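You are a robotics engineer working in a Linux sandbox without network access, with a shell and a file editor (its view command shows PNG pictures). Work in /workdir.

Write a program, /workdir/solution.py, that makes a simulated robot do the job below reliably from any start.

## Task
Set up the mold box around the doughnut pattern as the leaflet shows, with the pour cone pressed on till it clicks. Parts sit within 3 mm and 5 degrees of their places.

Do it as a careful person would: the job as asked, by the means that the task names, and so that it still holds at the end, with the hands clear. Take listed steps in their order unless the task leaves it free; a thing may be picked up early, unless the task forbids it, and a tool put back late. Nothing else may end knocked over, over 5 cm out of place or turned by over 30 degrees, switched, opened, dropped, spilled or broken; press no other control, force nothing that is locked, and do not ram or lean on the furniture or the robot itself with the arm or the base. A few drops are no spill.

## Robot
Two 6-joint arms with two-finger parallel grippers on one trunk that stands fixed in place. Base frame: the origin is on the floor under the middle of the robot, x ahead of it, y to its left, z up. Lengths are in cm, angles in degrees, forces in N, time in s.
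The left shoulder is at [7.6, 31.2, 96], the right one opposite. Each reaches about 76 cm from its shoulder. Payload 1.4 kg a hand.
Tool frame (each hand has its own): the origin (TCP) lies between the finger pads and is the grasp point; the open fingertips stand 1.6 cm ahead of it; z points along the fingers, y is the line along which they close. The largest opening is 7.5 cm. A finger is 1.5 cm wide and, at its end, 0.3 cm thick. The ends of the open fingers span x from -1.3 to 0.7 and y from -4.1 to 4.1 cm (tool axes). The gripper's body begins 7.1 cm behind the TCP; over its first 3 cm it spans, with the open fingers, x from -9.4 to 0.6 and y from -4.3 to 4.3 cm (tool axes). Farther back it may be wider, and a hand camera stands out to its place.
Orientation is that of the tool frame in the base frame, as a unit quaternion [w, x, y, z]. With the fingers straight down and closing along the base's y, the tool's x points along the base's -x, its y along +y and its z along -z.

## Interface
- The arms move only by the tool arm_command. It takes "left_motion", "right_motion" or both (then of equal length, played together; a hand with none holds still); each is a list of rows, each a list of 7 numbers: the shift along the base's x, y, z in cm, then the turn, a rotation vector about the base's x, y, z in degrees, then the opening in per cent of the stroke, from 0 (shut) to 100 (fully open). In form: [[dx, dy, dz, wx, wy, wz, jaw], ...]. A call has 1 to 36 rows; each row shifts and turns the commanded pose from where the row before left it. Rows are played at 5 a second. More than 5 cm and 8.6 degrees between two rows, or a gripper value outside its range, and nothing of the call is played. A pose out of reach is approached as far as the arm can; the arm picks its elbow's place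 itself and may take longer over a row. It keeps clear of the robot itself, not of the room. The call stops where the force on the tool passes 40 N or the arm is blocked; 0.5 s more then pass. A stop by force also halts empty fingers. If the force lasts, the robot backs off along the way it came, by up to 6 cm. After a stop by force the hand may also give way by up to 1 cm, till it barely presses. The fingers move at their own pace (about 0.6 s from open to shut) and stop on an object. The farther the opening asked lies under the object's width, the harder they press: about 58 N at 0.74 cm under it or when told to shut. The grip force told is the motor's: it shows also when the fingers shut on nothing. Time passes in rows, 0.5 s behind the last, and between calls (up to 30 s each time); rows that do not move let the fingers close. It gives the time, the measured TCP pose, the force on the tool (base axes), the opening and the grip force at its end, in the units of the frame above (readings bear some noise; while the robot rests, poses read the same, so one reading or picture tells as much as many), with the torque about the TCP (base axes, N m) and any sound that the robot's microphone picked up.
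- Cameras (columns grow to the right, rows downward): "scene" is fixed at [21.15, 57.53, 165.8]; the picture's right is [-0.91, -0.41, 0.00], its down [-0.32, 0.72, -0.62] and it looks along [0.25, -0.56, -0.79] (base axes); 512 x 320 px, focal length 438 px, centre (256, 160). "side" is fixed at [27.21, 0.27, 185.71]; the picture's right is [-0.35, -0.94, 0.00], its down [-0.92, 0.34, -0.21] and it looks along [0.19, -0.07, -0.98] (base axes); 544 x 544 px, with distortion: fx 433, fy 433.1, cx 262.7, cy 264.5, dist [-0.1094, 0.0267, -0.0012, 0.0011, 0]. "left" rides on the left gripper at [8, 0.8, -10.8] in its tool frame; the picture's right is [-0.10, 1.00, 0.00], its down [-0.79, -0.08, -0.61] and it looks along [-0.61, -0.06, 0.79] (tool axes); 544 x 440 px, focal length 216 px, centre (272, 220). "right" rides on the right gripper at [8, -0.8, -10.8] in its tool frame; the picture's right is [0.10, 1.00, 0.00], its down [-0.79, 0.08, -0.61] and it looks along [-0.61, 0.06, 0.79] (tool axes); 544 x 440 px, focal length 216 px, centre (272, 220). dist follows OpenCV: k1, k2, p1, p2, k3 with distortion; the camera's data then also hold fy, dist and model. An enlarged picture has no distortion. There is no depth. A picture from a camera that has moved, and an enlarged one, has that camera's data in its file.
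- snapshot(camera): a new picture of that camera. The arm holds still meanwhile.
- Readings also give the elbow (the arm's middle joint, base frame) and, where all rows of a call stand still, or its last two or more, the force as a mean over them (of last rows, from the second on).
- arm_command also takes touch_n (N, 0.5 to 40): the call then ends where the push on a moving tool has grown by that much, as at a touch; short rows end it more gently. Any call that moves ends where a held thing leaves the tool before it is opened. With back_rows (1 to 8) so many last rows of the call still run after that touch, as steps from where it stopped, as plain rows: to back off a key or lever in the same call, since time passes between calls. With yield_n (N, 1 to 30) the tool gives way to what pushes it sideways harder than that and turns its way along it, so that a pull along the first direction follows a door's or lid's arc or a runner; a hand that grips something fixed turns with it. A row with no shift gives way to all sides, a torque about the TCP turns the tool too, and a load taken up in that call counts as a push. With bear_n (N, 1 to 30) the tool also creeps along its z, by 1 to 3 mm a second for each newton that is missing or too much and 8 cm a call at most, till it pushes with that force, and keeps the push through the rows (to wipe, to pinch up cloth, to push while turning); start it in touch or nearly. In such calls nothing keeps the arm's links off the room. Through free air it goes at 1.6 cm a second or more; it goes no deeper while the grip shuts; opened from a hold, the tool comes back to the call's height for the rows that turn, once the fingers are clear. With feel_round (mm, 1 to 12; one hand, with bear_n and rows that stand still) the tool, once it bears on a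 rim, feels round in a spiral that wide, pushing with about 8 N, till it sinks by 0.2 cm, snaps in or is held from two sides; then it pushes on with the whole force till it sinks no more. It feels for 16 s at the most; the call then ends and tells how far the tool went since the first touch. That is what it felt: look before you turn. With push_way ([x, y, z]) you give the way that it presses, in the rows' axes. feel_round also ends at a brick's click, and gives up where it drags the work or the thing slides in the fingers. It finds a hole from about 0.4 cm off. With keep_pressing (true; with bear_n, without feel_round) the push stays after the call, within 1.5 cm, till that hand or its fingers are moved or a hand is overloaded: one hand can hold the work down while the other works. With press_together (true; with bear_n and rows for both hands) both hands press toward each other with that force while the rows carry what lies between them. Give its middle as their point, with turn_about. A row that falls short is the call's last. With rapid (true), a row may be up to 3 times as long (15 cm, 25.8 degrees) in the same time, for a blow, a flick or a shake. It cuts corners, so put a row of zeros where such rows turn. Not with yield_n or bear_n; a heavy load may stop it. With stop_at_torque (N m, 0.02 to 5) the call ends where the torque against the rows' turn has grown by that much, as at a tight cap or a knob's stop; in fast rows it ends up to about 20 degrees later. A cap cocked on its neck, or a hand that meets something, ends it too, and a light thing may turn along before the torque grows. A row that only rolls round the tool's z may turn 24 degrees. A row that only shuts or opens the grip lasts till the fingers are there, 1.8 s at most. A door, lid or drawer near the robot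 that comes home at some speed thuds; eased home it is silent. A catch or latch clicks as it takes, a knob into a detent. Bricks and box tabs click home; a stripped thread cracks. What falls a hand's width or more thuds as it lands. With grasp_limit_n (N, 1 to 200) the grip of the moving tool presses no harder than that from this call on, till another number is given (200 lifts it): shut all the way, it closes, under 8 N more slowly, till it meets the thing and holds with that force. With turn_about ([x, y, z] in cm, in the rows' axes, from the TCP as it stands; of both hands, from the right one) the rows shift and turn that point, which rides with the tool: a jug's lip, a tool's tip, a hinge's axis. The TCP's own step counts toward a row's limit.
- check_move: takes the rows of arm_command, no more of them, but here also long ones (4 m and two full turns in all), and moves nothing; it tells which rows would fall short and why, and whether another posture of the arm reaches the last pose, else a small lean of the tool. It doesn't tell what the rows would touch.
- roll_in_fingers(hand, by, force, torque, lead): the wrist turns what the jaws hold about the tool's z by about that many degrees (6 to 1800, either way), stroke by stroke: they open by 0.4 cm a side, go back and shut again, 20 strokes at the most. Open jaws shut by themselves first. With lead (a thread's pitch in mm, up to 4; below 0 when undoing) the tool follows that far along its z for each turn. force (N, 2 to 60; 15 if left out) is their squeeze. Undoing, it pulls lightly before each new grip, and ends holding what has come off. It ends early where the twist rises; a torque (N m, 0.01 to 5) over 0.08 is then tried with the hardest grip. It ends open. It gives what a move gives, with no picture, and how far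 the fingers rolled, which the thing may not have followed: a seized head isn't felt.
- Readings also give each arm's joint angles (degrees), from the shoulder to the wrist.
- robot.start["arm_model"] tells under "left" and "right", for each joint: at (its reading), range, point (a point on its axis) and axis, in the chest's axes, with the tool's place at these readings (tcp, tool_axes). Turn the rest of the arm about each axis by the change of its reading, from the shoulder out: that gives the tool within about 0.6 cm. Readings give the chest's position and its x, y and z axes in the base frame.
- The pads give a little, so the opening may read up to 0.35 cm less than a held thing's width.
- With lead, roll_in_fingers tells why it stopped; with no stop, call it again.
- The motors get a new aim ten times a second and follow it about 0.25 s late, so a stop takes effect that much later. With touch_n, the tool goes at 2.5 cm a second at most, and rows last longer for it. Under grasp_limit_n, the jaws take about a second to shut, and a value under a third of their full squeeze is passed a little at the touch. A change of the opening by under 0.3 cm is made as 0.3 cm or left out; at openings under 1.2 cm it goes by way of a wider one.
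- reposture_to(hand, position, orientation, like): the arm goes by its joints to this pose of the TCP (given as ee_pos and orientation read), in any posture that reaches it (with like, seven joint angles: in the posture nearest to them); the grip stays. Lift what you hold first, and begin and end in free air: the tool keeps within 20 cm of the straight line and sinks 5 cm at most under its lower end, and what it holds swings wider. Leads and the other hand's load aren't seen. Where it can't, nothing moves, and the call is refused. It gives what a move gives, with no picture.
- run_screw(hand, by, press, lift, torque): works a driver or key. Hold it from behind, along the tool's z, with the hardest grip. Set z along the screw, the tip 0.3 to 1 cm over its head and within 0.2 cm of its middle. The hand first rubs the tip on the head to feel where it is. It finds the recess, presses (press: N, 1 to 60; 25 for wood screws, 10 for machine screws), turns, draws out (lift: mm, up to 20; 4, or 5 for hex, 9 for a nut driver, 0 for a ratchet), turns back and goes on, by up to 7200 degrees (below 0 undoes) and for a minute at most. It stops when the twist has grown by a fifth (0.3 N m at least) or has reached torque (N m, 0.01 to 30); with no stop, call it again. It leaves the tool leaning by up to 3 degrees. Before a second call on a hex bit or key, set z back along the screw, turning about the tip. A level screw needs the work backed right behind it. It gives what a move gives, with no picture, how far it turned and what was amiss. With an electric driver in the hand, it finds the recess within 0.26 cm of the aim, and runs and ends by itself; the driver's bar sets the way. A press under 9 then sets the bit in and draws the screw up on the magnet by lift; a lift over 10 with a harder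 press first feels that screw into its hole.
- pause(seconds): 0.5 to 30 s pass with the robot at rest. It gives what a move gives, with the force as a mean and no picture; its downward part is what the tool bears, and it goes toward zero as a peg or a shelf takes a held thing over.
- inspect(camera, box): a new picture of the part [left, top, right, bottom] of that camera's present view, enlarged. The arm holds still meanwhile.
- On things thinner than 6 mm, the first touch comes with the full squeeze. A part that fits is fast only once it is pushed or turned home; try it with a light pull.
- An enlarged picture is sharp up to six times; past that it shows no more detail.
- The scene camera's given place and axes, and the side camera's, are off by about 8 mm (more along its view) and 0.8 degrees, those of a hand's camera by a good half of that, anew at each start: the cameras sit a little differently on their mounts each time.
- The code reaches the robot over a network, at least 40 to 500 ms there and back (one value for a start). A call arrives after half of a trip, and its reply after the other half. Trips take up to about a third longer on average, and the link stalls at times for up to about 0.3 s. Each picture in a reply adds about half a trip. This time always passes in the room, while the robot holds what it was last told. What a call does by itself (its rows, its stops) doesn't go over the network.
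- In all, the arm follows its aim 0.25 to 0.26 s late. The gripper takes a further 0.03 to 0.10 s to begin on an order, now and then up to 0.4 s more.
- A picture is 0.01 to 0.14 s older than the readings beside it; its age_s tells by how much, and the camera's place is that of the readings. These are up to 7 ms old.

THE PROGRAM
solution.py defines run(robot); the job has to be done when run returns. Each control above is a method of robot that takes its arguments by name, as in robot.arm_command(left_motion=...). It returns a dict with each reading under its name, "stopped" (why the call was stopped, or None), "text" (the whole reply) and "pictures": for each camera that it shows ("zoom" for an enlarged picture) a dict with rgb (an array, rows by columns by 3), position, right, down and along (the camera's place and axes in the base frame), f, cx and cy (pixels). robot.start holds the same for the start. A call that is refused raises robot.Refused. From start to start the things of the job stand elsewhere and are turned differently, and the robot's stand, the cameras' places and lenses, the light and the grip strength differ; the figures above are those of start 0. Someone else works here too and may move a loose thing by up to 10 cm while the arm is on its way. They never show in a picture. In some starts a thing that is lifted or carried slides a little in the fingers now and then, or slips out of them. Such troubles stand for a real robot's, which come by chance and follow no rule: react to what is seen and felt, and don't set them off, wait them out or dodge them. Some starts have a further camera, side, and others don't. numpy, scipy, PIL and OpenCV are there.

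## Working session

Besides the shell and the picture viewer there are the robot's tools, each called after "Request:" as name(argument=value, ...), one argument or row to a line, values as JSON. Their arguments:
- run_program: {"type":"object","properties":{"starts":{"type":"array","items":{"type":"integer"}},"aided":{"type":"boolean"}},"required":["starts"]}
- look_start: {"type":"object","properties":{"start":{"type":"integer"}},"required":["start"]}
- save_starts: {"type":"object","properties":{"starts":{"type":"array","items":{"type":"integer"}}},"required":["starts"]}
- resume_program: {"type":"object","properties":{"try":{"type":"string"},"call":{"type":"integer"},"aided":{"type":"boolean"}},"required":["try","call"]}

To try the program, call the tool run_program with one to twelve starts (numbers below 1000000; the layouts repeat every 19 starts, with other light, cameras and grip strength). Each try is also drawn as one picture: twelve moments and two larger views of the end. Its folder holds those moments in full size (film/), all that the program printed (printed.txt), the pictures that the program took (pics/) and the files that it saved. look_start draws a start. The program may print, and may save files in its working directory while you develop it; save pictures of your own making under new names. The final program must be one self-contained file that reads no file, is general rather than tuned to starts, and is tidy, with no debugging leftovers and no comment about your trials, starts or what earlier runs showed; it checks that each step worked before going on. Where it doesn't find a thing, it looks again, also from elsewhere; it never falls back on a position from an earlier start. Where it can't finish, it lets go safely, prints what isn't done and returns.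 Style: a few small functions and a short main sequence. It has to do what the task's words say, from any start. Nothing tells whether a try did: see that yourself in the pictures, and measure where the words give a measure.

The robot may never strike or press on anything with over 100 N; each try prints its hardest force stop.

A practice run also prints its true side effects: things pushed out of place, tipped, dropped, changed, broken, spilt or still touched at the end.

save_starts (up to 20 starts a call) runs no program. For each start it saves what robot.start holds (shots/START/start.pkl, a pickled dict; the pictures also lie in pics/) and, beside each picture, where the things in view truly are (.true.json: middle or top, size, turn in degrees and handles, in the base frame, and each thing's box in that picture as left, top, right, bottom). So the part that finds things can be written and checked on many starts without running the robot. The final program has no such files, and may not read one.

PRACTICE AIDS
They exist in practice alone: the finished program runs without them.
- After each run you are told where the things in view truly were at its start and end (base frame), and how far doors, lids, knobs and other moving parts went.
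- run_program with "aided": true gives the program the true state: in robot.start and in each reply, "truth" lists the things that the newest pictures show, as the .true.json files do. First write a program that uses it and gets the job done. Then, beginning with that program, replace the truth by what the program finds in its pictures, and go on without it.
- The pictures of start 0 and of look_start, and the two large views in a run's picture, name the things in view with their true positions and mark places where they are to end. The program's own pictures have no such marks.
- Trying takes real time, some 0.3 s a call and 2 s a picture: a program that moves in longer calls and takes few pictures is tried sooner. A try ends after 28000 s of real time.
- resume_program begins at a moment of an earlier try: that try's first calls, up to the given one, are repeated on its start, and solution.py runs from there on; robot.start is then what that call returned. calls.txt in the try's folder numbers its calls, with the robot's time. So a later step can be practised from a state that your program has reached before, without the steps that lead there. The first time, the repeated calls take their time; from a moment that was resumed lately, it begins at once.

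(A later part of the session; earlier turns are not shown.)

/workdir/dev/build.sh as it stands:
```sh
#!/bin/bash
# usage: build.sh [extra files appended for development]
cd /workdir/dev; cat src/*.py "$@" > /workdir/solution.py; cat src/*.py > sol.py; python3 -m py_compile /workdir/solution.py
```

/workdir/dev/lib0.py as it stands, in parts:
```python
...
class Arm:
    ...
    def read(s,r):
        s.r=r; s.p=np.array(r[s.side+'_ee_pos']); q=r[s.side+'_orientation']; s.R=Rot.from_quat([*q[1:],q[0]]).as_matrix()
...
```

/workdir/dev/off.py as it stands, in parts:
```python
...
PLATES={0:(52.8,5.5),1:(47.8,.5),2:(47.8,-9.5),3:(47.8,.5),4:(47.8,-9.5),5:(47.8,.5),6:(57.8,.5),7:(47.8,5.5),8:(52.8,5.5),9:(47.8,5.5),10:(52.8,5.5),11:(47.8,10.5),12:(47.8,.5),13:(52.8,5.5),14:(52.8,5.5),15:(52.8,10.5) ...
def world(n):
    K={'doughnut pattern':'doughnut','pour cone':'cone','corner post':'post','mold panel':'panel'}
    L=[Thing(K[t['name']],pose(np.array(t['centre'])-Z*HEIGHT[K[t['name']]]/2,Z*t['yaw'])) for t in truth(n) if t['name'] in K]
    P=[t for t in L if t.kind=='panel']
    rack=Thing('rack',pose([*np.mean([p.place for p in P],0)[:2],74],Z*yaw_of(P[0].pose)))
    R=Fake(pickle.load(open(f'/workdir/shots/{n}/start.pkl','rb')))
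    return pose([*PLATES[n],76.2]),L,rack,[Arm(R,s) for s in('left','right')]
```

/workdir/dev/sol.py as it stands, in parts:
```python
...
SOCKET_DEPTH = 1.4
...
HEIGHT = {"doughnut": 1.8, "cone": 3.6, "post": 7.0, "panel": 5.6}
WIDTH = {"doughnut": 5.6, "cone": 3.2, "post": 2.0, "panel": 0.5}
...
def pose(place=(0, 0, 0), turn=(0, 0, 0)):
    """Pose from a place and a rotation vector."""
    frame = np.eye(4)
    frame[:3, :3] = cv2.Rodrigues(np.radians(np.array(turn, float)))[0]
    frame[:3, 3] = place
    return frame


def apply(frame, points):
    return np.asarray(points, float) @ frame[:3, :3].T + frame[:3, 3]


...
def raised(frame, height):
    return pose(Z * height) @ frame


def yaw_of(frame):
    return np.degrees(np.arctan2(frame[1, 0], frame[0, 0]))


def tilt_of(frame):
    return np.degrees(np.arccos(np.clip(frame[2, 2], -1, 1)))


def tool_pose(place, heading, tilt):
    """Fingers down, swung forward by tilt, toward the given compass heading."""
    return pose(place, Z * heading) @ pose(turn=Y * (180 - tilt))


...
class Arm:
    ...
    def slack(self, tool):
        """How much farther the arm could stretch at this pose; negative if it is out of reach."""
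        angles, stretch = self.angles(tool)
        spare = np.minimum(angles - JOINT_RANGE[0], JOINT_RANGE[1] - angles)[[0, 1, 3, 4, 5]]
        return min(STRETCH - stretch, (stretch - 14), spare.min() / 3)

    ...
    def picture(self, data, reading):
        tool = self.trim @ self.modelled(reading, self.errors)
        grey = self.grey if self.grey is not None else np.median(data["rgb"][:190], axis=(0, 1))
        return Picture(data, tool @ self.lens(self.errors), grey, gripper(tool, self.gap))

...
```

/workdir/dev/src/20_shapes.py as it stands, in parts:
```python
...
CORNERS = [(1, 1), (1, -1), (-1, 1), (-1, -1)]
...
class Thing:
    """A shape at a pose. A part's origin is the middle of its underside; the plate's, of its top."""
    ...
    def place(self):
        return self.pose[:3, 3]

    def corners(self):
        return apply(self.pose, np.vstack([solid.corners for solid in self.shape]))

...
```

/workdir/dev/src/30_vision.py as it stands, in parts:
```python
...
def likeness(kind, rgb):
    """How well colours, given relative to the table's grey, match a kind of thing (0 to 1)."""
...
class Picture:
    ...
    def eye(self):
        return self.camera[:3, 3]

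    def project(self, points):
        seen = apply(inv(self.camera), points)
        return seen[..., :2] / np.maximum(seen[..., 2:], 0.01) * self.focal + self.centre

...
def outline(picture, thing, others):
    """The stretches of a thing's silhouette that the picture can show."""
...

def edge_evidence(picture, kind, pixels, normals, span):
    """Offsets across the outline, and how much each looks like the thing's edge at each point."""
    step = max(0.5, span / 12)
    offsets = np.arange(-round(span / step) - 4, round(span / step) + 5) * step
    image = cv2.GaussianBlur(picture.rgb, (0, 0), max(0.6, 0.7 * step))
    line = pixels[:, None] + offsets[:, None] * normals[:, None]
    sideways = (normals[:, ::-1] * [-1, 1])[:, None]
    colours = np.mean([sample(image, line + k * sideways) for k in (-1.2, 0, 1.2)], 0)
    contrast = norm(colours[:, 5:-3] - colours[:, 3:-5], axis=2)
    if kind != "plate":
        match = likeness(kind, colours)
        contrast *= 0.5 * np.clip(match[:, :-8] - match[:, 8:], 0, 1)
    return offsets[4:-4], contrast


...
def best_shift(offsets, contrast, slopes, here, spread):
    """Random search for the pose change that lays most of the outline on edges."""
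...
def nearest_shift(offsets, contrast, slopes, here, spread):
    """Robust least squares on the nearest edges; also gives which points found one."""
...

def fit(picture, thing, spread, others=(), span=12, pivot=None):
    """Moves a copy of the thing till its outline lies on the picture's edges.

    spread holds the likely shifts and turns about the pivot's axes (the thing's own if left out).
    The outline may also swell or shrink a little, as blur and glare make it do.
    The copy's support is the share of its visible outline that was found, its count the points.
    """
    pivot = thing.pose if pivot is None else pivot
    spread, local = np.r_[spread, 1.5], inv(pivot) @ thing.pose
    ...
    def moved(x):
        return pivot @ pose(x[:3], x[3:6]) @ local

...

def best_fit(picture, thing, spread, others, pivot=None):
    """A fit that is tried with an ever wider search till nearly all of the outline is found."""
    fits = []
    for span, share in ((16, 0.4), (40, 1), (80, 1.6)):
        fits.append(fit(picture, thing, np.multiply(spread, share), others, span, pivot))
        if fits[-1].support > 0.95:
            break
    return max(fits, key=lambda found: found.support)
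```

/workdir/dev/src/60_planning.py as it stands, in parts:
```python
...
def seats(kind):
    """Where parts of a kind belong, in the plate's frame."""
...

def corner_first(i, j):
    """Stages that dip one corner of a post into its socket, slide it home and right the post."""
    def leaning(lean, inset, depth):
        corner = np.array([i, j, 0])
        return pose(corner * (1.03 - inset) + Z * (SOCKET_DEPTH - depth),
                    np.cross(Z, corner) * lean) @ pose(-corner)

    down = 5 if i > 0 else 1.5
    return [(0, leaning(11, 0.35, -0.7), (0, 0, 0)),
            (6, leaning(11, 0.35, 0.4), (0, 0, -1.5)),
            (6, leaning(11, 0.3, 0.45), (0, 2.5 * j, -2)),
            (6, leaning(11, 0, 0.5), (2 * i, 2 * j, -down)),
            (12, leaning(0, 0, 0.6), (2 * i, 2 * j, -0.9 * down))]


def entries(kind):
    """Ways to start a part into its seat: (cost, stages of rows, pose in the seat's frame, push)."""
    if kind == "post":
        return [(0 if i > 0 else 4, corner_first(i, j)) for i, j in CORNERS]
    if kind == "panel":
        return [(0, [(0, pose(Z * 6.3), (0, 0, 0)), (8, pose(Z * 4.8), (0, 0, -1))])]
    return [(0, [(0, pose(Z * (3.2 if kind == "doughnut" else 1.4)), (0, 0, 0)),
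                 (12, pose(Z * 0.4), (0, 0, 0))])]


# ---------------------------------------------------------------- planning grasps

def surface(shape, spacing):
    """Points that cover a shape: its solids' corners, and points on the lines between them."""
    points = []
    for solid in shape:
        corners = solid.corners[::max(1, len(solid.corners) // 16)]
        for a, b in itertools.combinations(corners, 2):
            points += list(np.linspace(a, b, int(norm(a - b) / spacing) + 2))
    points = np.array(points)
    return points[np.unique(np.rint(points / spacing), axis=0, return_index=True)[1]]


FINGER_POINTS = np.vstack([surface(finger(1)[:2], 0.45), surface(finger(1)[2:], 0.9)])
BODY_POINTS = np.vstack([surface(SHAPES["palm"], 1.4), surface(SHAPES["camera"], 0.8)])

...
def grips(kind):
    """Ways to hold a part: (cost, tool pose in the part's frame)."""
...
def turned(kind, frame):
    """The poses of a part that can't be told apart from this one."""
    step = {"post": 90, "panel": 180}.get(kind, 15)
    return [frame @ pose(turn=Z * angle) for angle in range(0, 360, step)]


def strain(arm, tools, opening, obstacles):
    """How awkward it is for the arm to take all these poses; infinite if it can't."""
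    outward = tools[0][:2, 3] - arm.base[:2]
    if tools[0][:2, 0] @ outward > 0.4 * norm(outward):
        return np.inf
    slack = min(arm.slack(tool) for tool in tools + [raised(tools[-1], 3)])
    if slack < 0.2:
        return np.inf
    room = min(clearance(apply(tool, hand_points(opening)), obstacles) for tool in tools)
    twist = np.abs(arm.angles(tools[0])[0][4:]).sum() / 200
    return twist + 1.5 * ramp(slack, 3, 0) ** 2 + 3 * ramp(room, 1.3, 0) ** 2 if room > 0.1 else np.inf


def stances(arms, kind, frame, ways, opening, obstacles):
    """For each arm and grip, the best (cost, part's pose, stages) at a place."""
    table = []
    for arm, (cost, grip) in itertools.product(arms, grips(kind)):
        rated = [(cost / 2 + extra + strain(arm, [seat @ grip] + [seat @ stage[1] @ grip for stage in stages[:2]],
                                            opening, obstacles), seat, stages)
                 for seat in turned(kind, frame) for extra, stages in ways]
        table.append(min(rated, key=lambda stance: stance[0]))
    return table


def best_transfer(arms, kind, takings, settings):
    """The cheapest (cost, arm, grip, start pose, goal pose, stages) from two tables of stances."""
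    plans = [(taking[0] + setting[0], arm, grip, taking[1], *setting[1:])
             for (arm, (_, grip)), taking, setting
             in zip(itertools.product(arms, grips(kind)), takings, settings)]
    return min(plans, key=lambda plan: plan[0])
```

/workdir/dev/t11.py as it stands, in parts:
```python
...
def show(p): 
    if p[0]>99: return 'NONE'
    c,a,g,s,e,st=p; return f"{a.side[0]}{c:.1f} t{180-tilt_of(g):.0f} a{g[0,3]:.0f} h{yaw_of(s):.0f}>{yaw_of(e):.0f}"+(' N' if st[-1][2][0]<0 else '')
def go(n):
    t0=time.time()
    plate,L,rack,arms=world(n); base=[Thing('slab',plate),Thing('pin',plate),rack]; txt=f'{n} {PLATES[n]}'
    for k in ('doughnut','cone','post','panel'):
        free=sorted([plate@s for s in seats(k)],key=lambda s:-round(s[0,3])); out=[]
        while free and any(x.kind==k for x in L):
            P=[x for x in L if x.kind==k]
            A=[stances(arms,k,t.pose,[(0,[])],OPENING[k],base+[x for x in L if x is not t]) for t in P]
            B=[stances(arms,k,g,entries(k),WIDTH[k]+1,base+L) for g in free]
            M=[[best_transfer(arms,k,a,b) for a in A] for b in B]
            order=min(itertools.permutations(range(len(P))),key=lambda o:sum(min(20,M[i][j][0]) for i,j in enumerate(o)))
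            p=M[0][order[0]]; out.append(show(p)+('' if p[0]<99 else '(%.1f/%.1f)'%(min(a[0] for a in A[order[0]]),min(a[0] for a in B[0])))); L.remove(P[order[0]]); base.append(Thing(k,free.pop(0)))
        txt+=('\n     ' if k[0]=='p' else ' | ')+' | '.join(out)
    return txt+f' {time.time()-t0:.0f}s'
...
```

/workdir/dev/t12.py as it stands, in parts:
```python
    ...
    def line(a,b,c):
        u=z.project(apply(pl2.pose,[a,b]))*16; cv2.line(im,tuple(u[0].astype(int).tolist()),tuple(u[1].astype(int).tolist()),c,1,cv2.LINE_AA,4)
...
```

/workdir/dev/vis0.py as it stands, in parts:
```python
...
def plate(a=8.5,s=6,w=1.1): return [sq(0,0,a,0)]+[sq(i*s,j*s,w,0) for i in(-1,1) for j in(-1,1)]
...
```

View /workdir/pics/a.png

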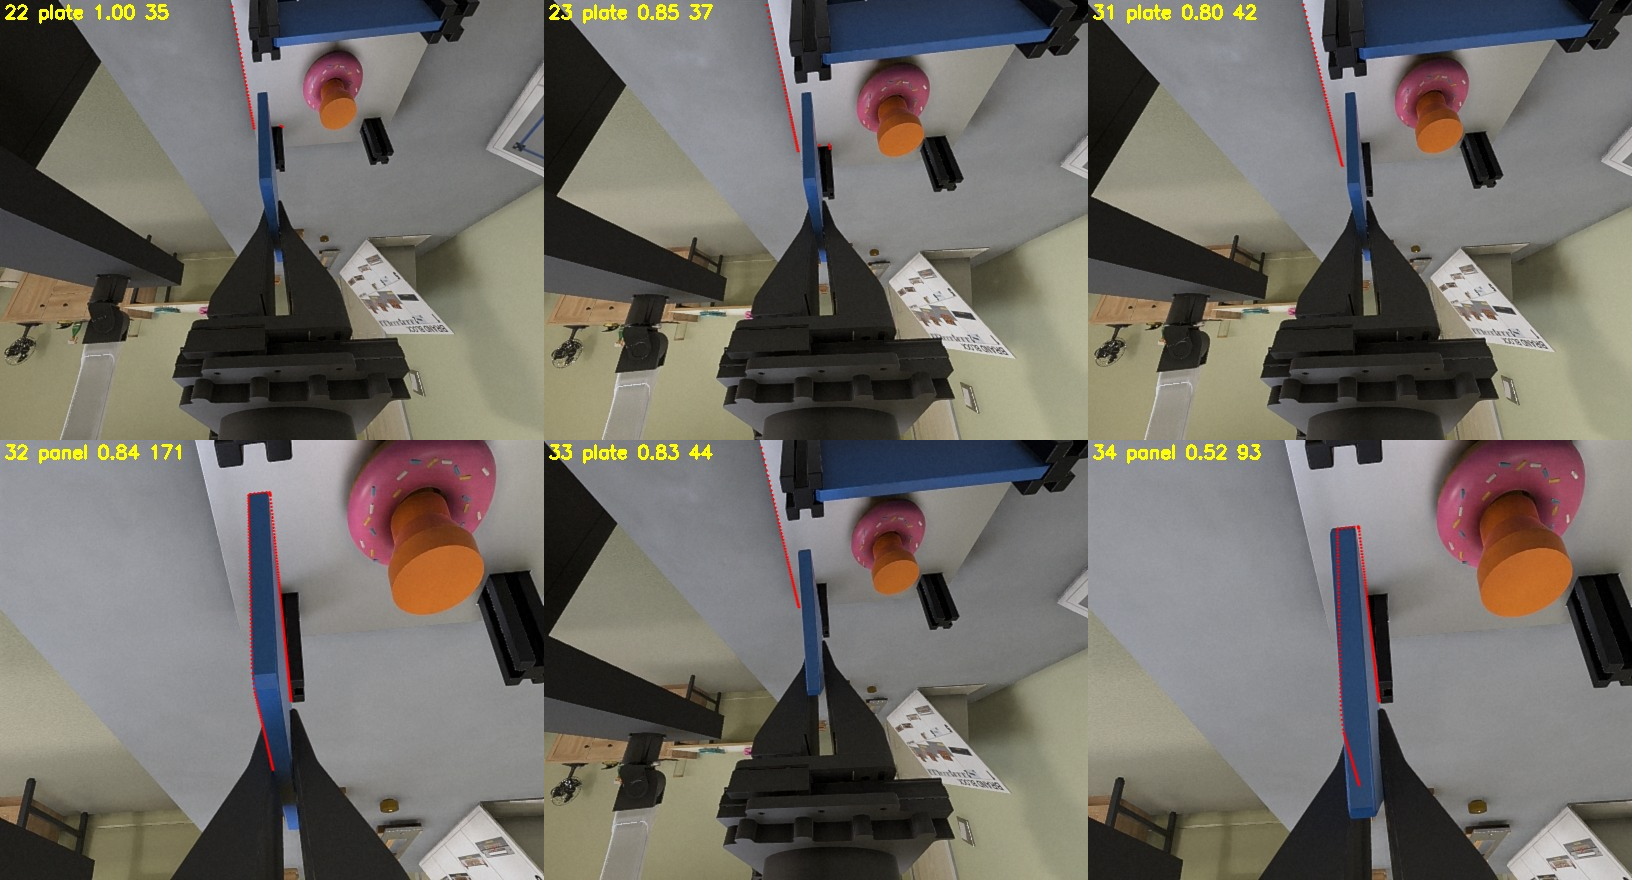

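```bash
cd /workdir/dev; python3 - <<'EOF'
s=open('src/30_vision.py').read()
a=s.index('def fit('); b=s.index('def best_fit')
s=s[:a]+'''def fit(picture, thing, spread, others=(), span=12, pivot=None, riders=()):
    """Moves a copy of the thing till its outline, and those of its riders, lie on the picture's edges.

    spread holds the likely shifts and turns about the pivot's axes (the thing's own if left out).
    The outline may also swell or shrink a little, as blur and glare make it do.
    The copy's support is the share of the visible outline that was found, its count the points.
    """
    pivot = thing.pose if pivot is None else pivot
    spread, here, found = np.r_[spread, 1.5], np.zeros(7), np.zeros(1)

    def motion(x):
        return pivot @ pose(x[:3], x[3:6]) @ inv(pivot)

    for span in [span / 2 ** k for k in range(5) if span / 2 ** k > 4] + [4, 3, 2.5]:
        group = [each.moved(motion(here)) for each in (thing, *riders)]
        lines = [outline(picture, each, [*others, *(rest for rest in group if rest is not each)])
                 for each in group]
        points, normals = (np.vstack(part) for part in zip(*lines))
        if len(points) < 12:
            found = np.zeros(1)
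            break
        pixels, own = picture.project(points), apply(inv(motion(here)), points)
        slopes = np.array([((picture.project(apply(motion(here + nudge), own)) - pixels)
                            * normals).sum(1) / 0.001 for nudge in 0.001 * np.eye(7)]).T
        slopes[:, 6] = 1
        kinds = np.repeat([each.kind for each in group], [len(line[0]) for line in lines])
        evidence = edge_evidence(picture, kinds, pixels + here[6] * normals, normals, span)
        if span > 4:
            step = best_shift(*evidence, slopes, here, spread)
        else:
            step, found = nearest_shift(*evidence, slopes, here, spread)
        here = here + step
    result = thing.moved(motion(here))
    result.support, result.count, result.swell = found.mean(), found.sum(), here[6]
    return result


'''+s[b:]
s=s.replace("def edge_evidence(picture, kind, pixels","def edge_evidence(picture, kinds, pixels")
s=s.replace('''    if kind != "plate":
        match = likeness(kind, colours)
        contrast *= 0.5 * np.clip(match[:, :-8] - match[:, 8:], 0, 1)
''','''    for kind in set(kinds) - {"plate"}:
        match = likeness(kind, colours[kinds == kind])
        contrast[kinds == kind] *= 0.5 * np.clip(match[:, :-8] - match[:, 8:], 0, 1)
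''')
open('src/30_vision.py','w').write(s)

s=open('src/20_shapes.py').read()
s=s.replace('''    def corners(self):''','''    def moved(self, motion):
        return Thing(self.kind, motion @ self.pose, self.shape)

    def corners(self):''')
open('src/20_shapes.py','w').write(s)

s=open('src/60_planning.py').read()
a=s.index('def corner_first'); b=s.index('# ---------------------------------------------------------------- planning grasps')
s=s[:a]+'''def corner_first(i, j):
    """Stages that dip one corner of a post into its socket, slide it home and right the post."""
    def leaning(lean, inset, depth):
        corner = np.array([i, j, 0])
        return pose(corner * (1.03 - inset) + Z * (SOCKET_DEPTH - depth),
                    np.cross(Z, corner) * lean) @ pose(-corner)

    down = 5 if i > 0 else 1.5
    return [(0, leaning(11, 0.35, -0.7), (0, 0, 0)),
            (6, leaning(11, 0.35, 0.4), (0, 0, -1.5)),
            (6, leaning(11, 0.3, 0.45), (0, 2.5 * j, -2)),
            (6, leaning(11, 0, 0.5), (2 * i, 2 * j, -down)),
            (12, leaning(0, 0, 0.6), (2 * i, 2 * j, -0.9 * down))]


def edge_first(side, rest):
    """Stages that rub one lower edge of a panel into the slots, then right it to a lean of rest."""
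    def leaning(lean, inset, depth):
        return pose([0, side * (0.31 - inset), HEIGHT["panel"] - depth],
                    -X * side * lean) @ pose(-Y * side * WIDTH["panel"] / 2)

    return [(0, leaning(17, 0.4, -0.6), (0, 0, 0)),
            (5, leaning(17, 0.4, 0.1), (0, 0, -0.3)),
            (5, leaning(17, 0.4, 0.2), (0, 0, -2.2)),
            (12, leaning(17, 0, 0.2), (0, 1.2 * side, -2.8)),
            (8, leaning(17, 0.4, 0.2), (0, -0.6 * side, -3)),
            (12, leaning(17, 0, 0.3), (0, 1.4 * side, -3.2)),
            (14, leaning(rest, 0.06, 0.55), (0, 0.4 * side, -3.5))]


def entries(kind):
    """Ways into a seat: (cost, stages of rows, pose in the seat's frame and push, pose to let go at).

    A panel whose slots are almost out of reach is let go while it still leans toward the hand.
    """
    if kind == "post":
        return [(0 if i > 0 else 4, corner_first(i, j), np.eye(4)) for i, j in CORNERS]
    if kind == "panel":
        return [(0, edge_first(side, 0), np.eye(4)) for side in (1, -1)] + [
            (1 + rest / 3, edge_first(side, rest), edge_first(side, rest)[-1][1] @ pose(-Z * 5 / rest))
            for side in (1, -1) for rest in (3, 6, 9)]
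    return [(0, [(0, pose(Z * (3.2 if kind == "doughnut" else 1.4)), (0, 0, 0)),
                 (12, pose(Z * 0.4), (0, 0, 0))], pose(Z * 0.15 * (kind == "doughnut")))]


'''+s[b:]
a=s.index('def stances'); b=s.index('def best_transfer')
s=s[:a]+'''def stances(arms, kind, frame, ways, opening, obstacles):
    """For each arm and grip, the best (cost, part's pose, stages, last pose) at a place."""
    table = []
    for arm, (cost, grip) in itertools.product(arms, grips(kind)):
        rated = []
        for seat, (extra, stages, last) in itertools.product(turned(kind, frame), ways):
            tools = [seat @ each @ grip for each in [last] + [stage[1] for stage in stages[1::-1]]]
            rated.append((cost / 2 + extra + strain(arm, tools, opening, obstacles), seat, stages, last))
        table.append(min(rated, key=lambda stance: stance[0]))
    return table


'''+s[b:]
s=s.replace("for tool in tools + [raised(tools[-1], 3)])","for tool in tools + [raised(tools[-1], 2)])")
open('src/60_planning.py','w').write(s)

s=open('t11.py').read()
s=s.replace("c,a,g,s,e,st=p;","c,a,g,s,e,st,la=p;").replace("(' N' if st[-1][2][0]<0 else '')","(' N' if st[-1][2][0]<0 else '')+' L%.0f/%.0f s%.1f'%(tilt_of(la),st[-1][2][1]/.4,a.slack(e@la@g))").replace("[(0,[])]","[(0,[],np.eye(4))]")
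s=s.replace("for k in ('doughnut','cone','post','panel'):","for k in ('doughnut','cone','post'): base+=[Thing(k,plate@s) for s in seats(k)]; L=[x for x in L if x.kind!=k]\n    for k in ('panel',):").replace("Pool(4)","Pool(2)")
open('t17.py','w').write(s)
EOF
./build.sh; export OMP_NUM_THREADS=1; time python3 t17.py | tr -d '\n' | sed 's/s\([0-9]* (\)/s\n\1/g'
```

```text
0 (52.8, 5.5)     l4.1 t50 a1 h-23>-90 L0/-1 s0.4 | l0.6 t25 a0 h-23>0 L0/1 s8.0 | l0.8 t25 a0 h-23>-0 L0/1 s2.0 | l0.5 t25 a0 h-23>-90 L0/-1 s8.0 10s
1 (47.8, 0.5)     l1.5 t40 a0 h6>-90 L0/-1 s2.6 | l0.3 t25 a0 h6>0 L0/1 s9.9 | l0.7 t25 a0 h6>-0 L0/1 s2.5 | l0.5 t25 a0 h6>-90 L0/-1 s9.9 10s
2 (47.8, -9.5)     l4.2 t55 a0 h-30>-90 L3/-1 s2.6 | l0.7 t25 a0 h-30>0 L0/1 s3.8 | l1.6 t50 a0 h-30>-0 L0/1 s1.8 | l0.4 t25 a0 h-30>-90 L0/-1 s3.8 10s
3 (47.8, 0.5)     l1.5 t35 a0 h12>-90 L0/-1 s1.7 | l0.6 t25 a0 h12>0 L0/1 s9.9 | l0.8 t25 a0 h12>-0 L0/1 s2.5 | l0.5 t25 a0 h12>-90 L0/-1 s9.9 10s
4 (47.8, -9.5)     r2.6 t50 a0 h-15>90 L0/1 s5.9 | l0.5 t25 a0 h-15>0 L0/1 s3.8 | l2.1 t50 a0 h-15>-0 L0/1 s1.8 | l0.3 t25 a0 h-15>-90 L0/-1 s3.8 10s
5 (47.8, 0.5)     l1.3 t35 a0 h-14>-90 L0/-1 s1.7 | l0.5 t25 a0 h-14>0 L0/1 s9.9 | l0.6 t25 a0 h-14>-0 L0/1 s2.5 | l0.4 t25 a0 h-14>-90 L0/-1 s9.9 11s
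6 (57.8, 0.5)     NONE(0.6/6.5) | l0.9 t30 a0 h33>0 L0/1 s3.3 | r1.2 t50 a0 h33>-0 L0/1 s10.0 | l1.0 t30 a0 h33>-90 L0/-1 s2.5 10s
7 (47.8, 5.5)     l1.1 t30 a0 h27>-90 L0/-1 s2.5 | l0.7 t25 a0 h27>0 L0/1 s12.4 | l0.5 t25 a0 h27>-0 L0/1 s5.8 | l0.7 t25 a0 h27>-90 L0/1 s12.4 12s
8 (52.8, 5.5)     l3.1 t60 a1 h-22>-90 L0/-1 s1.7 | l0.4 t25 a0 h-22>0 L0/1 s8.0 | l0.8 t25 a0 h-22>-0 L0/1 s2.0 | l0.5 t25 a0 h-22>-90 L0/-1 s8.0 11s
9 (47.8, 5.5)     l0.9 t30 a0 h3>-90 L0/-1 s2.5 | l0.4 t25 a0 h3>0 L0/1 s12.4 | l0.6 t25 a0 h3>-0 L0/1 s5.8 | l0.5 t25 a0 h3>-90 L0/1 s12.4 12s
10 (52.8, 5.5)     l3.0 t50 a0 h-11>-90 L0/-1 s0.5 | l0.5 t25 a0 h-11>0 L0/1 s8.0 | l0.5 t30 a0 h-11>-0 L0/1 s3.7 | l0.5 t25 a0 h-11>-90 L0/-1 s7.9 11s
11 (47.8, 10.5)     l0.9 t25 a0 h-25>-90 L0/-1 s3.1 | l0.6 t25 a0 h-25>0 L0/1 s14.4 | l0.6 t25 a0 h-25>-0 L0/1 s8.8 | l0.6 t25 a0 h-25>-90 L0/1 s14.3 12s
12 (47.8, 0.5)     l1.3 t35 a0 h-27>-90 L0/-1 s1.7 | l0.6 t25 a0 h-27>0 L0/1 s9.9 | l0.6 t25 a0 h-27>-0 L0/1 s2.5 | l0.4 t25 a0 h-27>-90 L0/-1 s9.9 12s
13 (52.8, 5.5)     l3.3 t60 a1 h16>-90 L0/-1 s1.7 | l0.4 t25 a0 h16>0 L0/1 s8.0 | l0.9 t25 a0 h16>-0 L0/1 s2.0 | l0.6 t25 a0 h16>-90 L0/-1 s8.0 12s
14 (52.8, 5.5)     l3.1 t60 a1 h-6>-90 L0/-1 s1.7 | l0.2 t25 a0 h-6>0 L0/1 s8.0 | l0.8 t30 a0 h-6>-0 L0/1 s3.7 | l0.4 t25 a0 h-6>-90 L0/-1 s8.0 11s
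15 (52.8, 10.5)     l3.3 t50 a0 h-36>-90 L0/-1 s0.9 | l0.7 t25 a0 h-36>0 L0/1 s9.7 | l0.7 t25 a0 h-36>-0 L0/1 s4.7 | l0.7 t25 a0 h-36>-90 L0/-1 s9.7 11s
16 (47.8, 0.5)     l1.3 t35 a0 h11>-90 L0/-1 s1.7 | l0.6 t25 a0 h11>0 L0/1 s9.9 | l0.7 t25 a0 h11>-0 L0/1 s2.5 | l0.5 t25 a0 h11>-90 L0/-1 s9.9 12s
17 (52.8, 5.5)     l3.8 t50 a1 h29>-90 L0/-1 s0.4 | l0.7 t25 a0 h29>0 L0/1 s8.0 | l0.8 t25 a0 h29>-0 L0/1 s1.9 | l0.7 t25 a0 h29>-90 L0/-1 s8.0 11s
18 (57.8, -9.5)     NONE(0.4/6.7) | l1.1 t45 a0 h6>0 L0/1 s3.0 | r1.9 t50 a0 h6>-0 L0/1 s14.4 | r1.4 t40 a0 h6>90 L0/1 s6.8 10s
real	1m49.433s
user	3m29.376s
sys	0m0.162s
```

```bash
cd /workdir/dev; cat > t18.py <<'EOF'
from off import *
for n in (6,18,2):
    plate,L,rack,arms=world(n); base=[Thing('slab',plate),Thing('pin',plate),rack]
    for k in ('doughnut','cone','post'): base+=[Thing(k,plate@s) for s in seats(k)]; L=[x for x in L if x.kind!=k]
    far=max([plate@s for s in seats('panel')],key=lambda s:s[0,3]); print(n,PLATES[n],'rack',rack.place[:2],yaw_of(rack.pose))
    for a in arms:
        rows=[]
        for tilt in range(10,75,10):
            g=tool_pose([1.2,0,4.4],0,tilt)
            best=[max(a.slack(s@edge_first(side,r)[-1][1]@g) for s in turned('panel',far) for side in(1,-1)) for r in (0,3,6,9,12)]
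            src=max(a.slack(s@g) for p in L for s in turned('panel',p.pose) if np.isfinite(strain(a,[s@g],2.4,base+[x for x in L if x is not p]))) if any(np.isfinite(strain(a,[s@g],2.4,base+[x for x in L if x is not p])) for p in L for s in turned('panel',p.pose)) else -9
            rows.append(f't{tilt} {np.round(best,1)} src {src:.0f}')
        print(' ',a.side,' | '.join(rows))
EOF
python3 t18.py
```

```text
6 (57.8, 0.5) rack [48.9  19.45] 33.0
  left t10 [-12.4 -11.1  -9.8  -8.4  -7.1] src 11 | t20 [-11.7 -10.4  -9.1  -7.7  -6.4] src 14 | t30 [-9.8 -8.5 -7.2 -5.8 -4.5] src 18 | t40 [-8.  -6.7 -5.4 -4.1 -2.8] src 18 | t50 [-6.2 -5.  -3.8 -2.6 -1.3] src 15 | t60 [-4.5 -3.3 -2.2 -1.1 -0. ] src 12 | t70 [-2.5 -1.6 -0.7  0.3  1.2] src -9
  right t10 [-12.9 -11.6 -10.3  -8.9  -7.6] src -9 | t20 [-12.2 -10.8  -9.5  -8.2  -6.9] src -9 | t30 [-10.2  -8.9  -7.6  -6.2  -4.9] src -9 | t40 [-8.3 -7.  -5.7 -4.5 -3.2] src -9 | t50 [-6.5 -5.3 -4.  -2.8 -1.6] src 3 | t60 [-4.6 -3.5 -2.4 -1.3 -0.3] src 6 | t70 [-2.7 -1.7 -0.8  0.1  1. ] src -9
18 (57.8, -9.5) rack [54.7 11.5] 6.000000000000001
  left t10 [-17.3 -16.1 -14.9 -13.6 -12.4] src 2 | t20 [-16.4 -15.2 -14.  -12.7 -11.5] src 6 | t30 [-14.  -12.8 -11.6 -10.3  -9.1] src 10 | t40 [-11.7 -10.5  -9.3  -8.1  -6.9] src 13 | t50 [-9.4 -8.2 -7.1 -6.  -4.9] src 17 | t60 [-7.1 -6.1 -5.1 -4.1 -3.2] src 18 | t70 [-4.8 -4.  -3.2 -2.4 -1.6] src -9
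  right t10 [-9.2 -7.8 -6.4 -4.9 -3.5] src -9 | t20 [-8.6 -7.2 -5.8 -4.4 -3. ] src -9 | t30 [-7.3 -5.9 -4.5 -3.1 -1.7] src -9 | t40 [-6.1 -4.7 -3.3 -2.  -0.6] src 1 | t50 [-5.  -3.7 -2.3 -1.   0.3] src 5 | t60 [-3.9 -2.7 -1.5 -0.3  0.9] src 7 | t70 [-2.8 -1.7 -0.6  0.4  1.5] src -9
2 (47.8, -9.5) rack [55.08 12.93] -29.999999999999996
  left t10 [-9.4 -8.3 -7.1 -6.  -5.4] src -9 | t20 [-8.4 -7.3 -6.1 -5.  -3.8] src 4 | t30 [-5.7 -4.6 -3.4 -2.3 -1.1] src 9 | t40 [-3.  -1.9 -0.8  0.3  1.4] src 13 | t50 [-0.4  0.6  1.7  2.7  3.7] src 16 | t60 [2.1 3.  3.9 4.9 5.8] src 17 | t70 [4.4 5.2 5.9 6.7 7.4] src -9
  right t10 [-1.1  1.3  1.6  2.9  4.2] src -9 | t20 [0.5 1.9 3.3 4.7 6. ] src -9 | t30 [2.1 3.5 4.9 6.2 7.6] src -9 | t40 [3.6 4.9 6.3 7.6 9. ] src -9 | t50 [ 4.9  6.2  7.5  8.8 10.1] src -9 | t60 [6.2 7.4 8.6 9.3 9.5] src -9 | t70 [5.3 5.5 5.6 5.8 5.9] src -9
```

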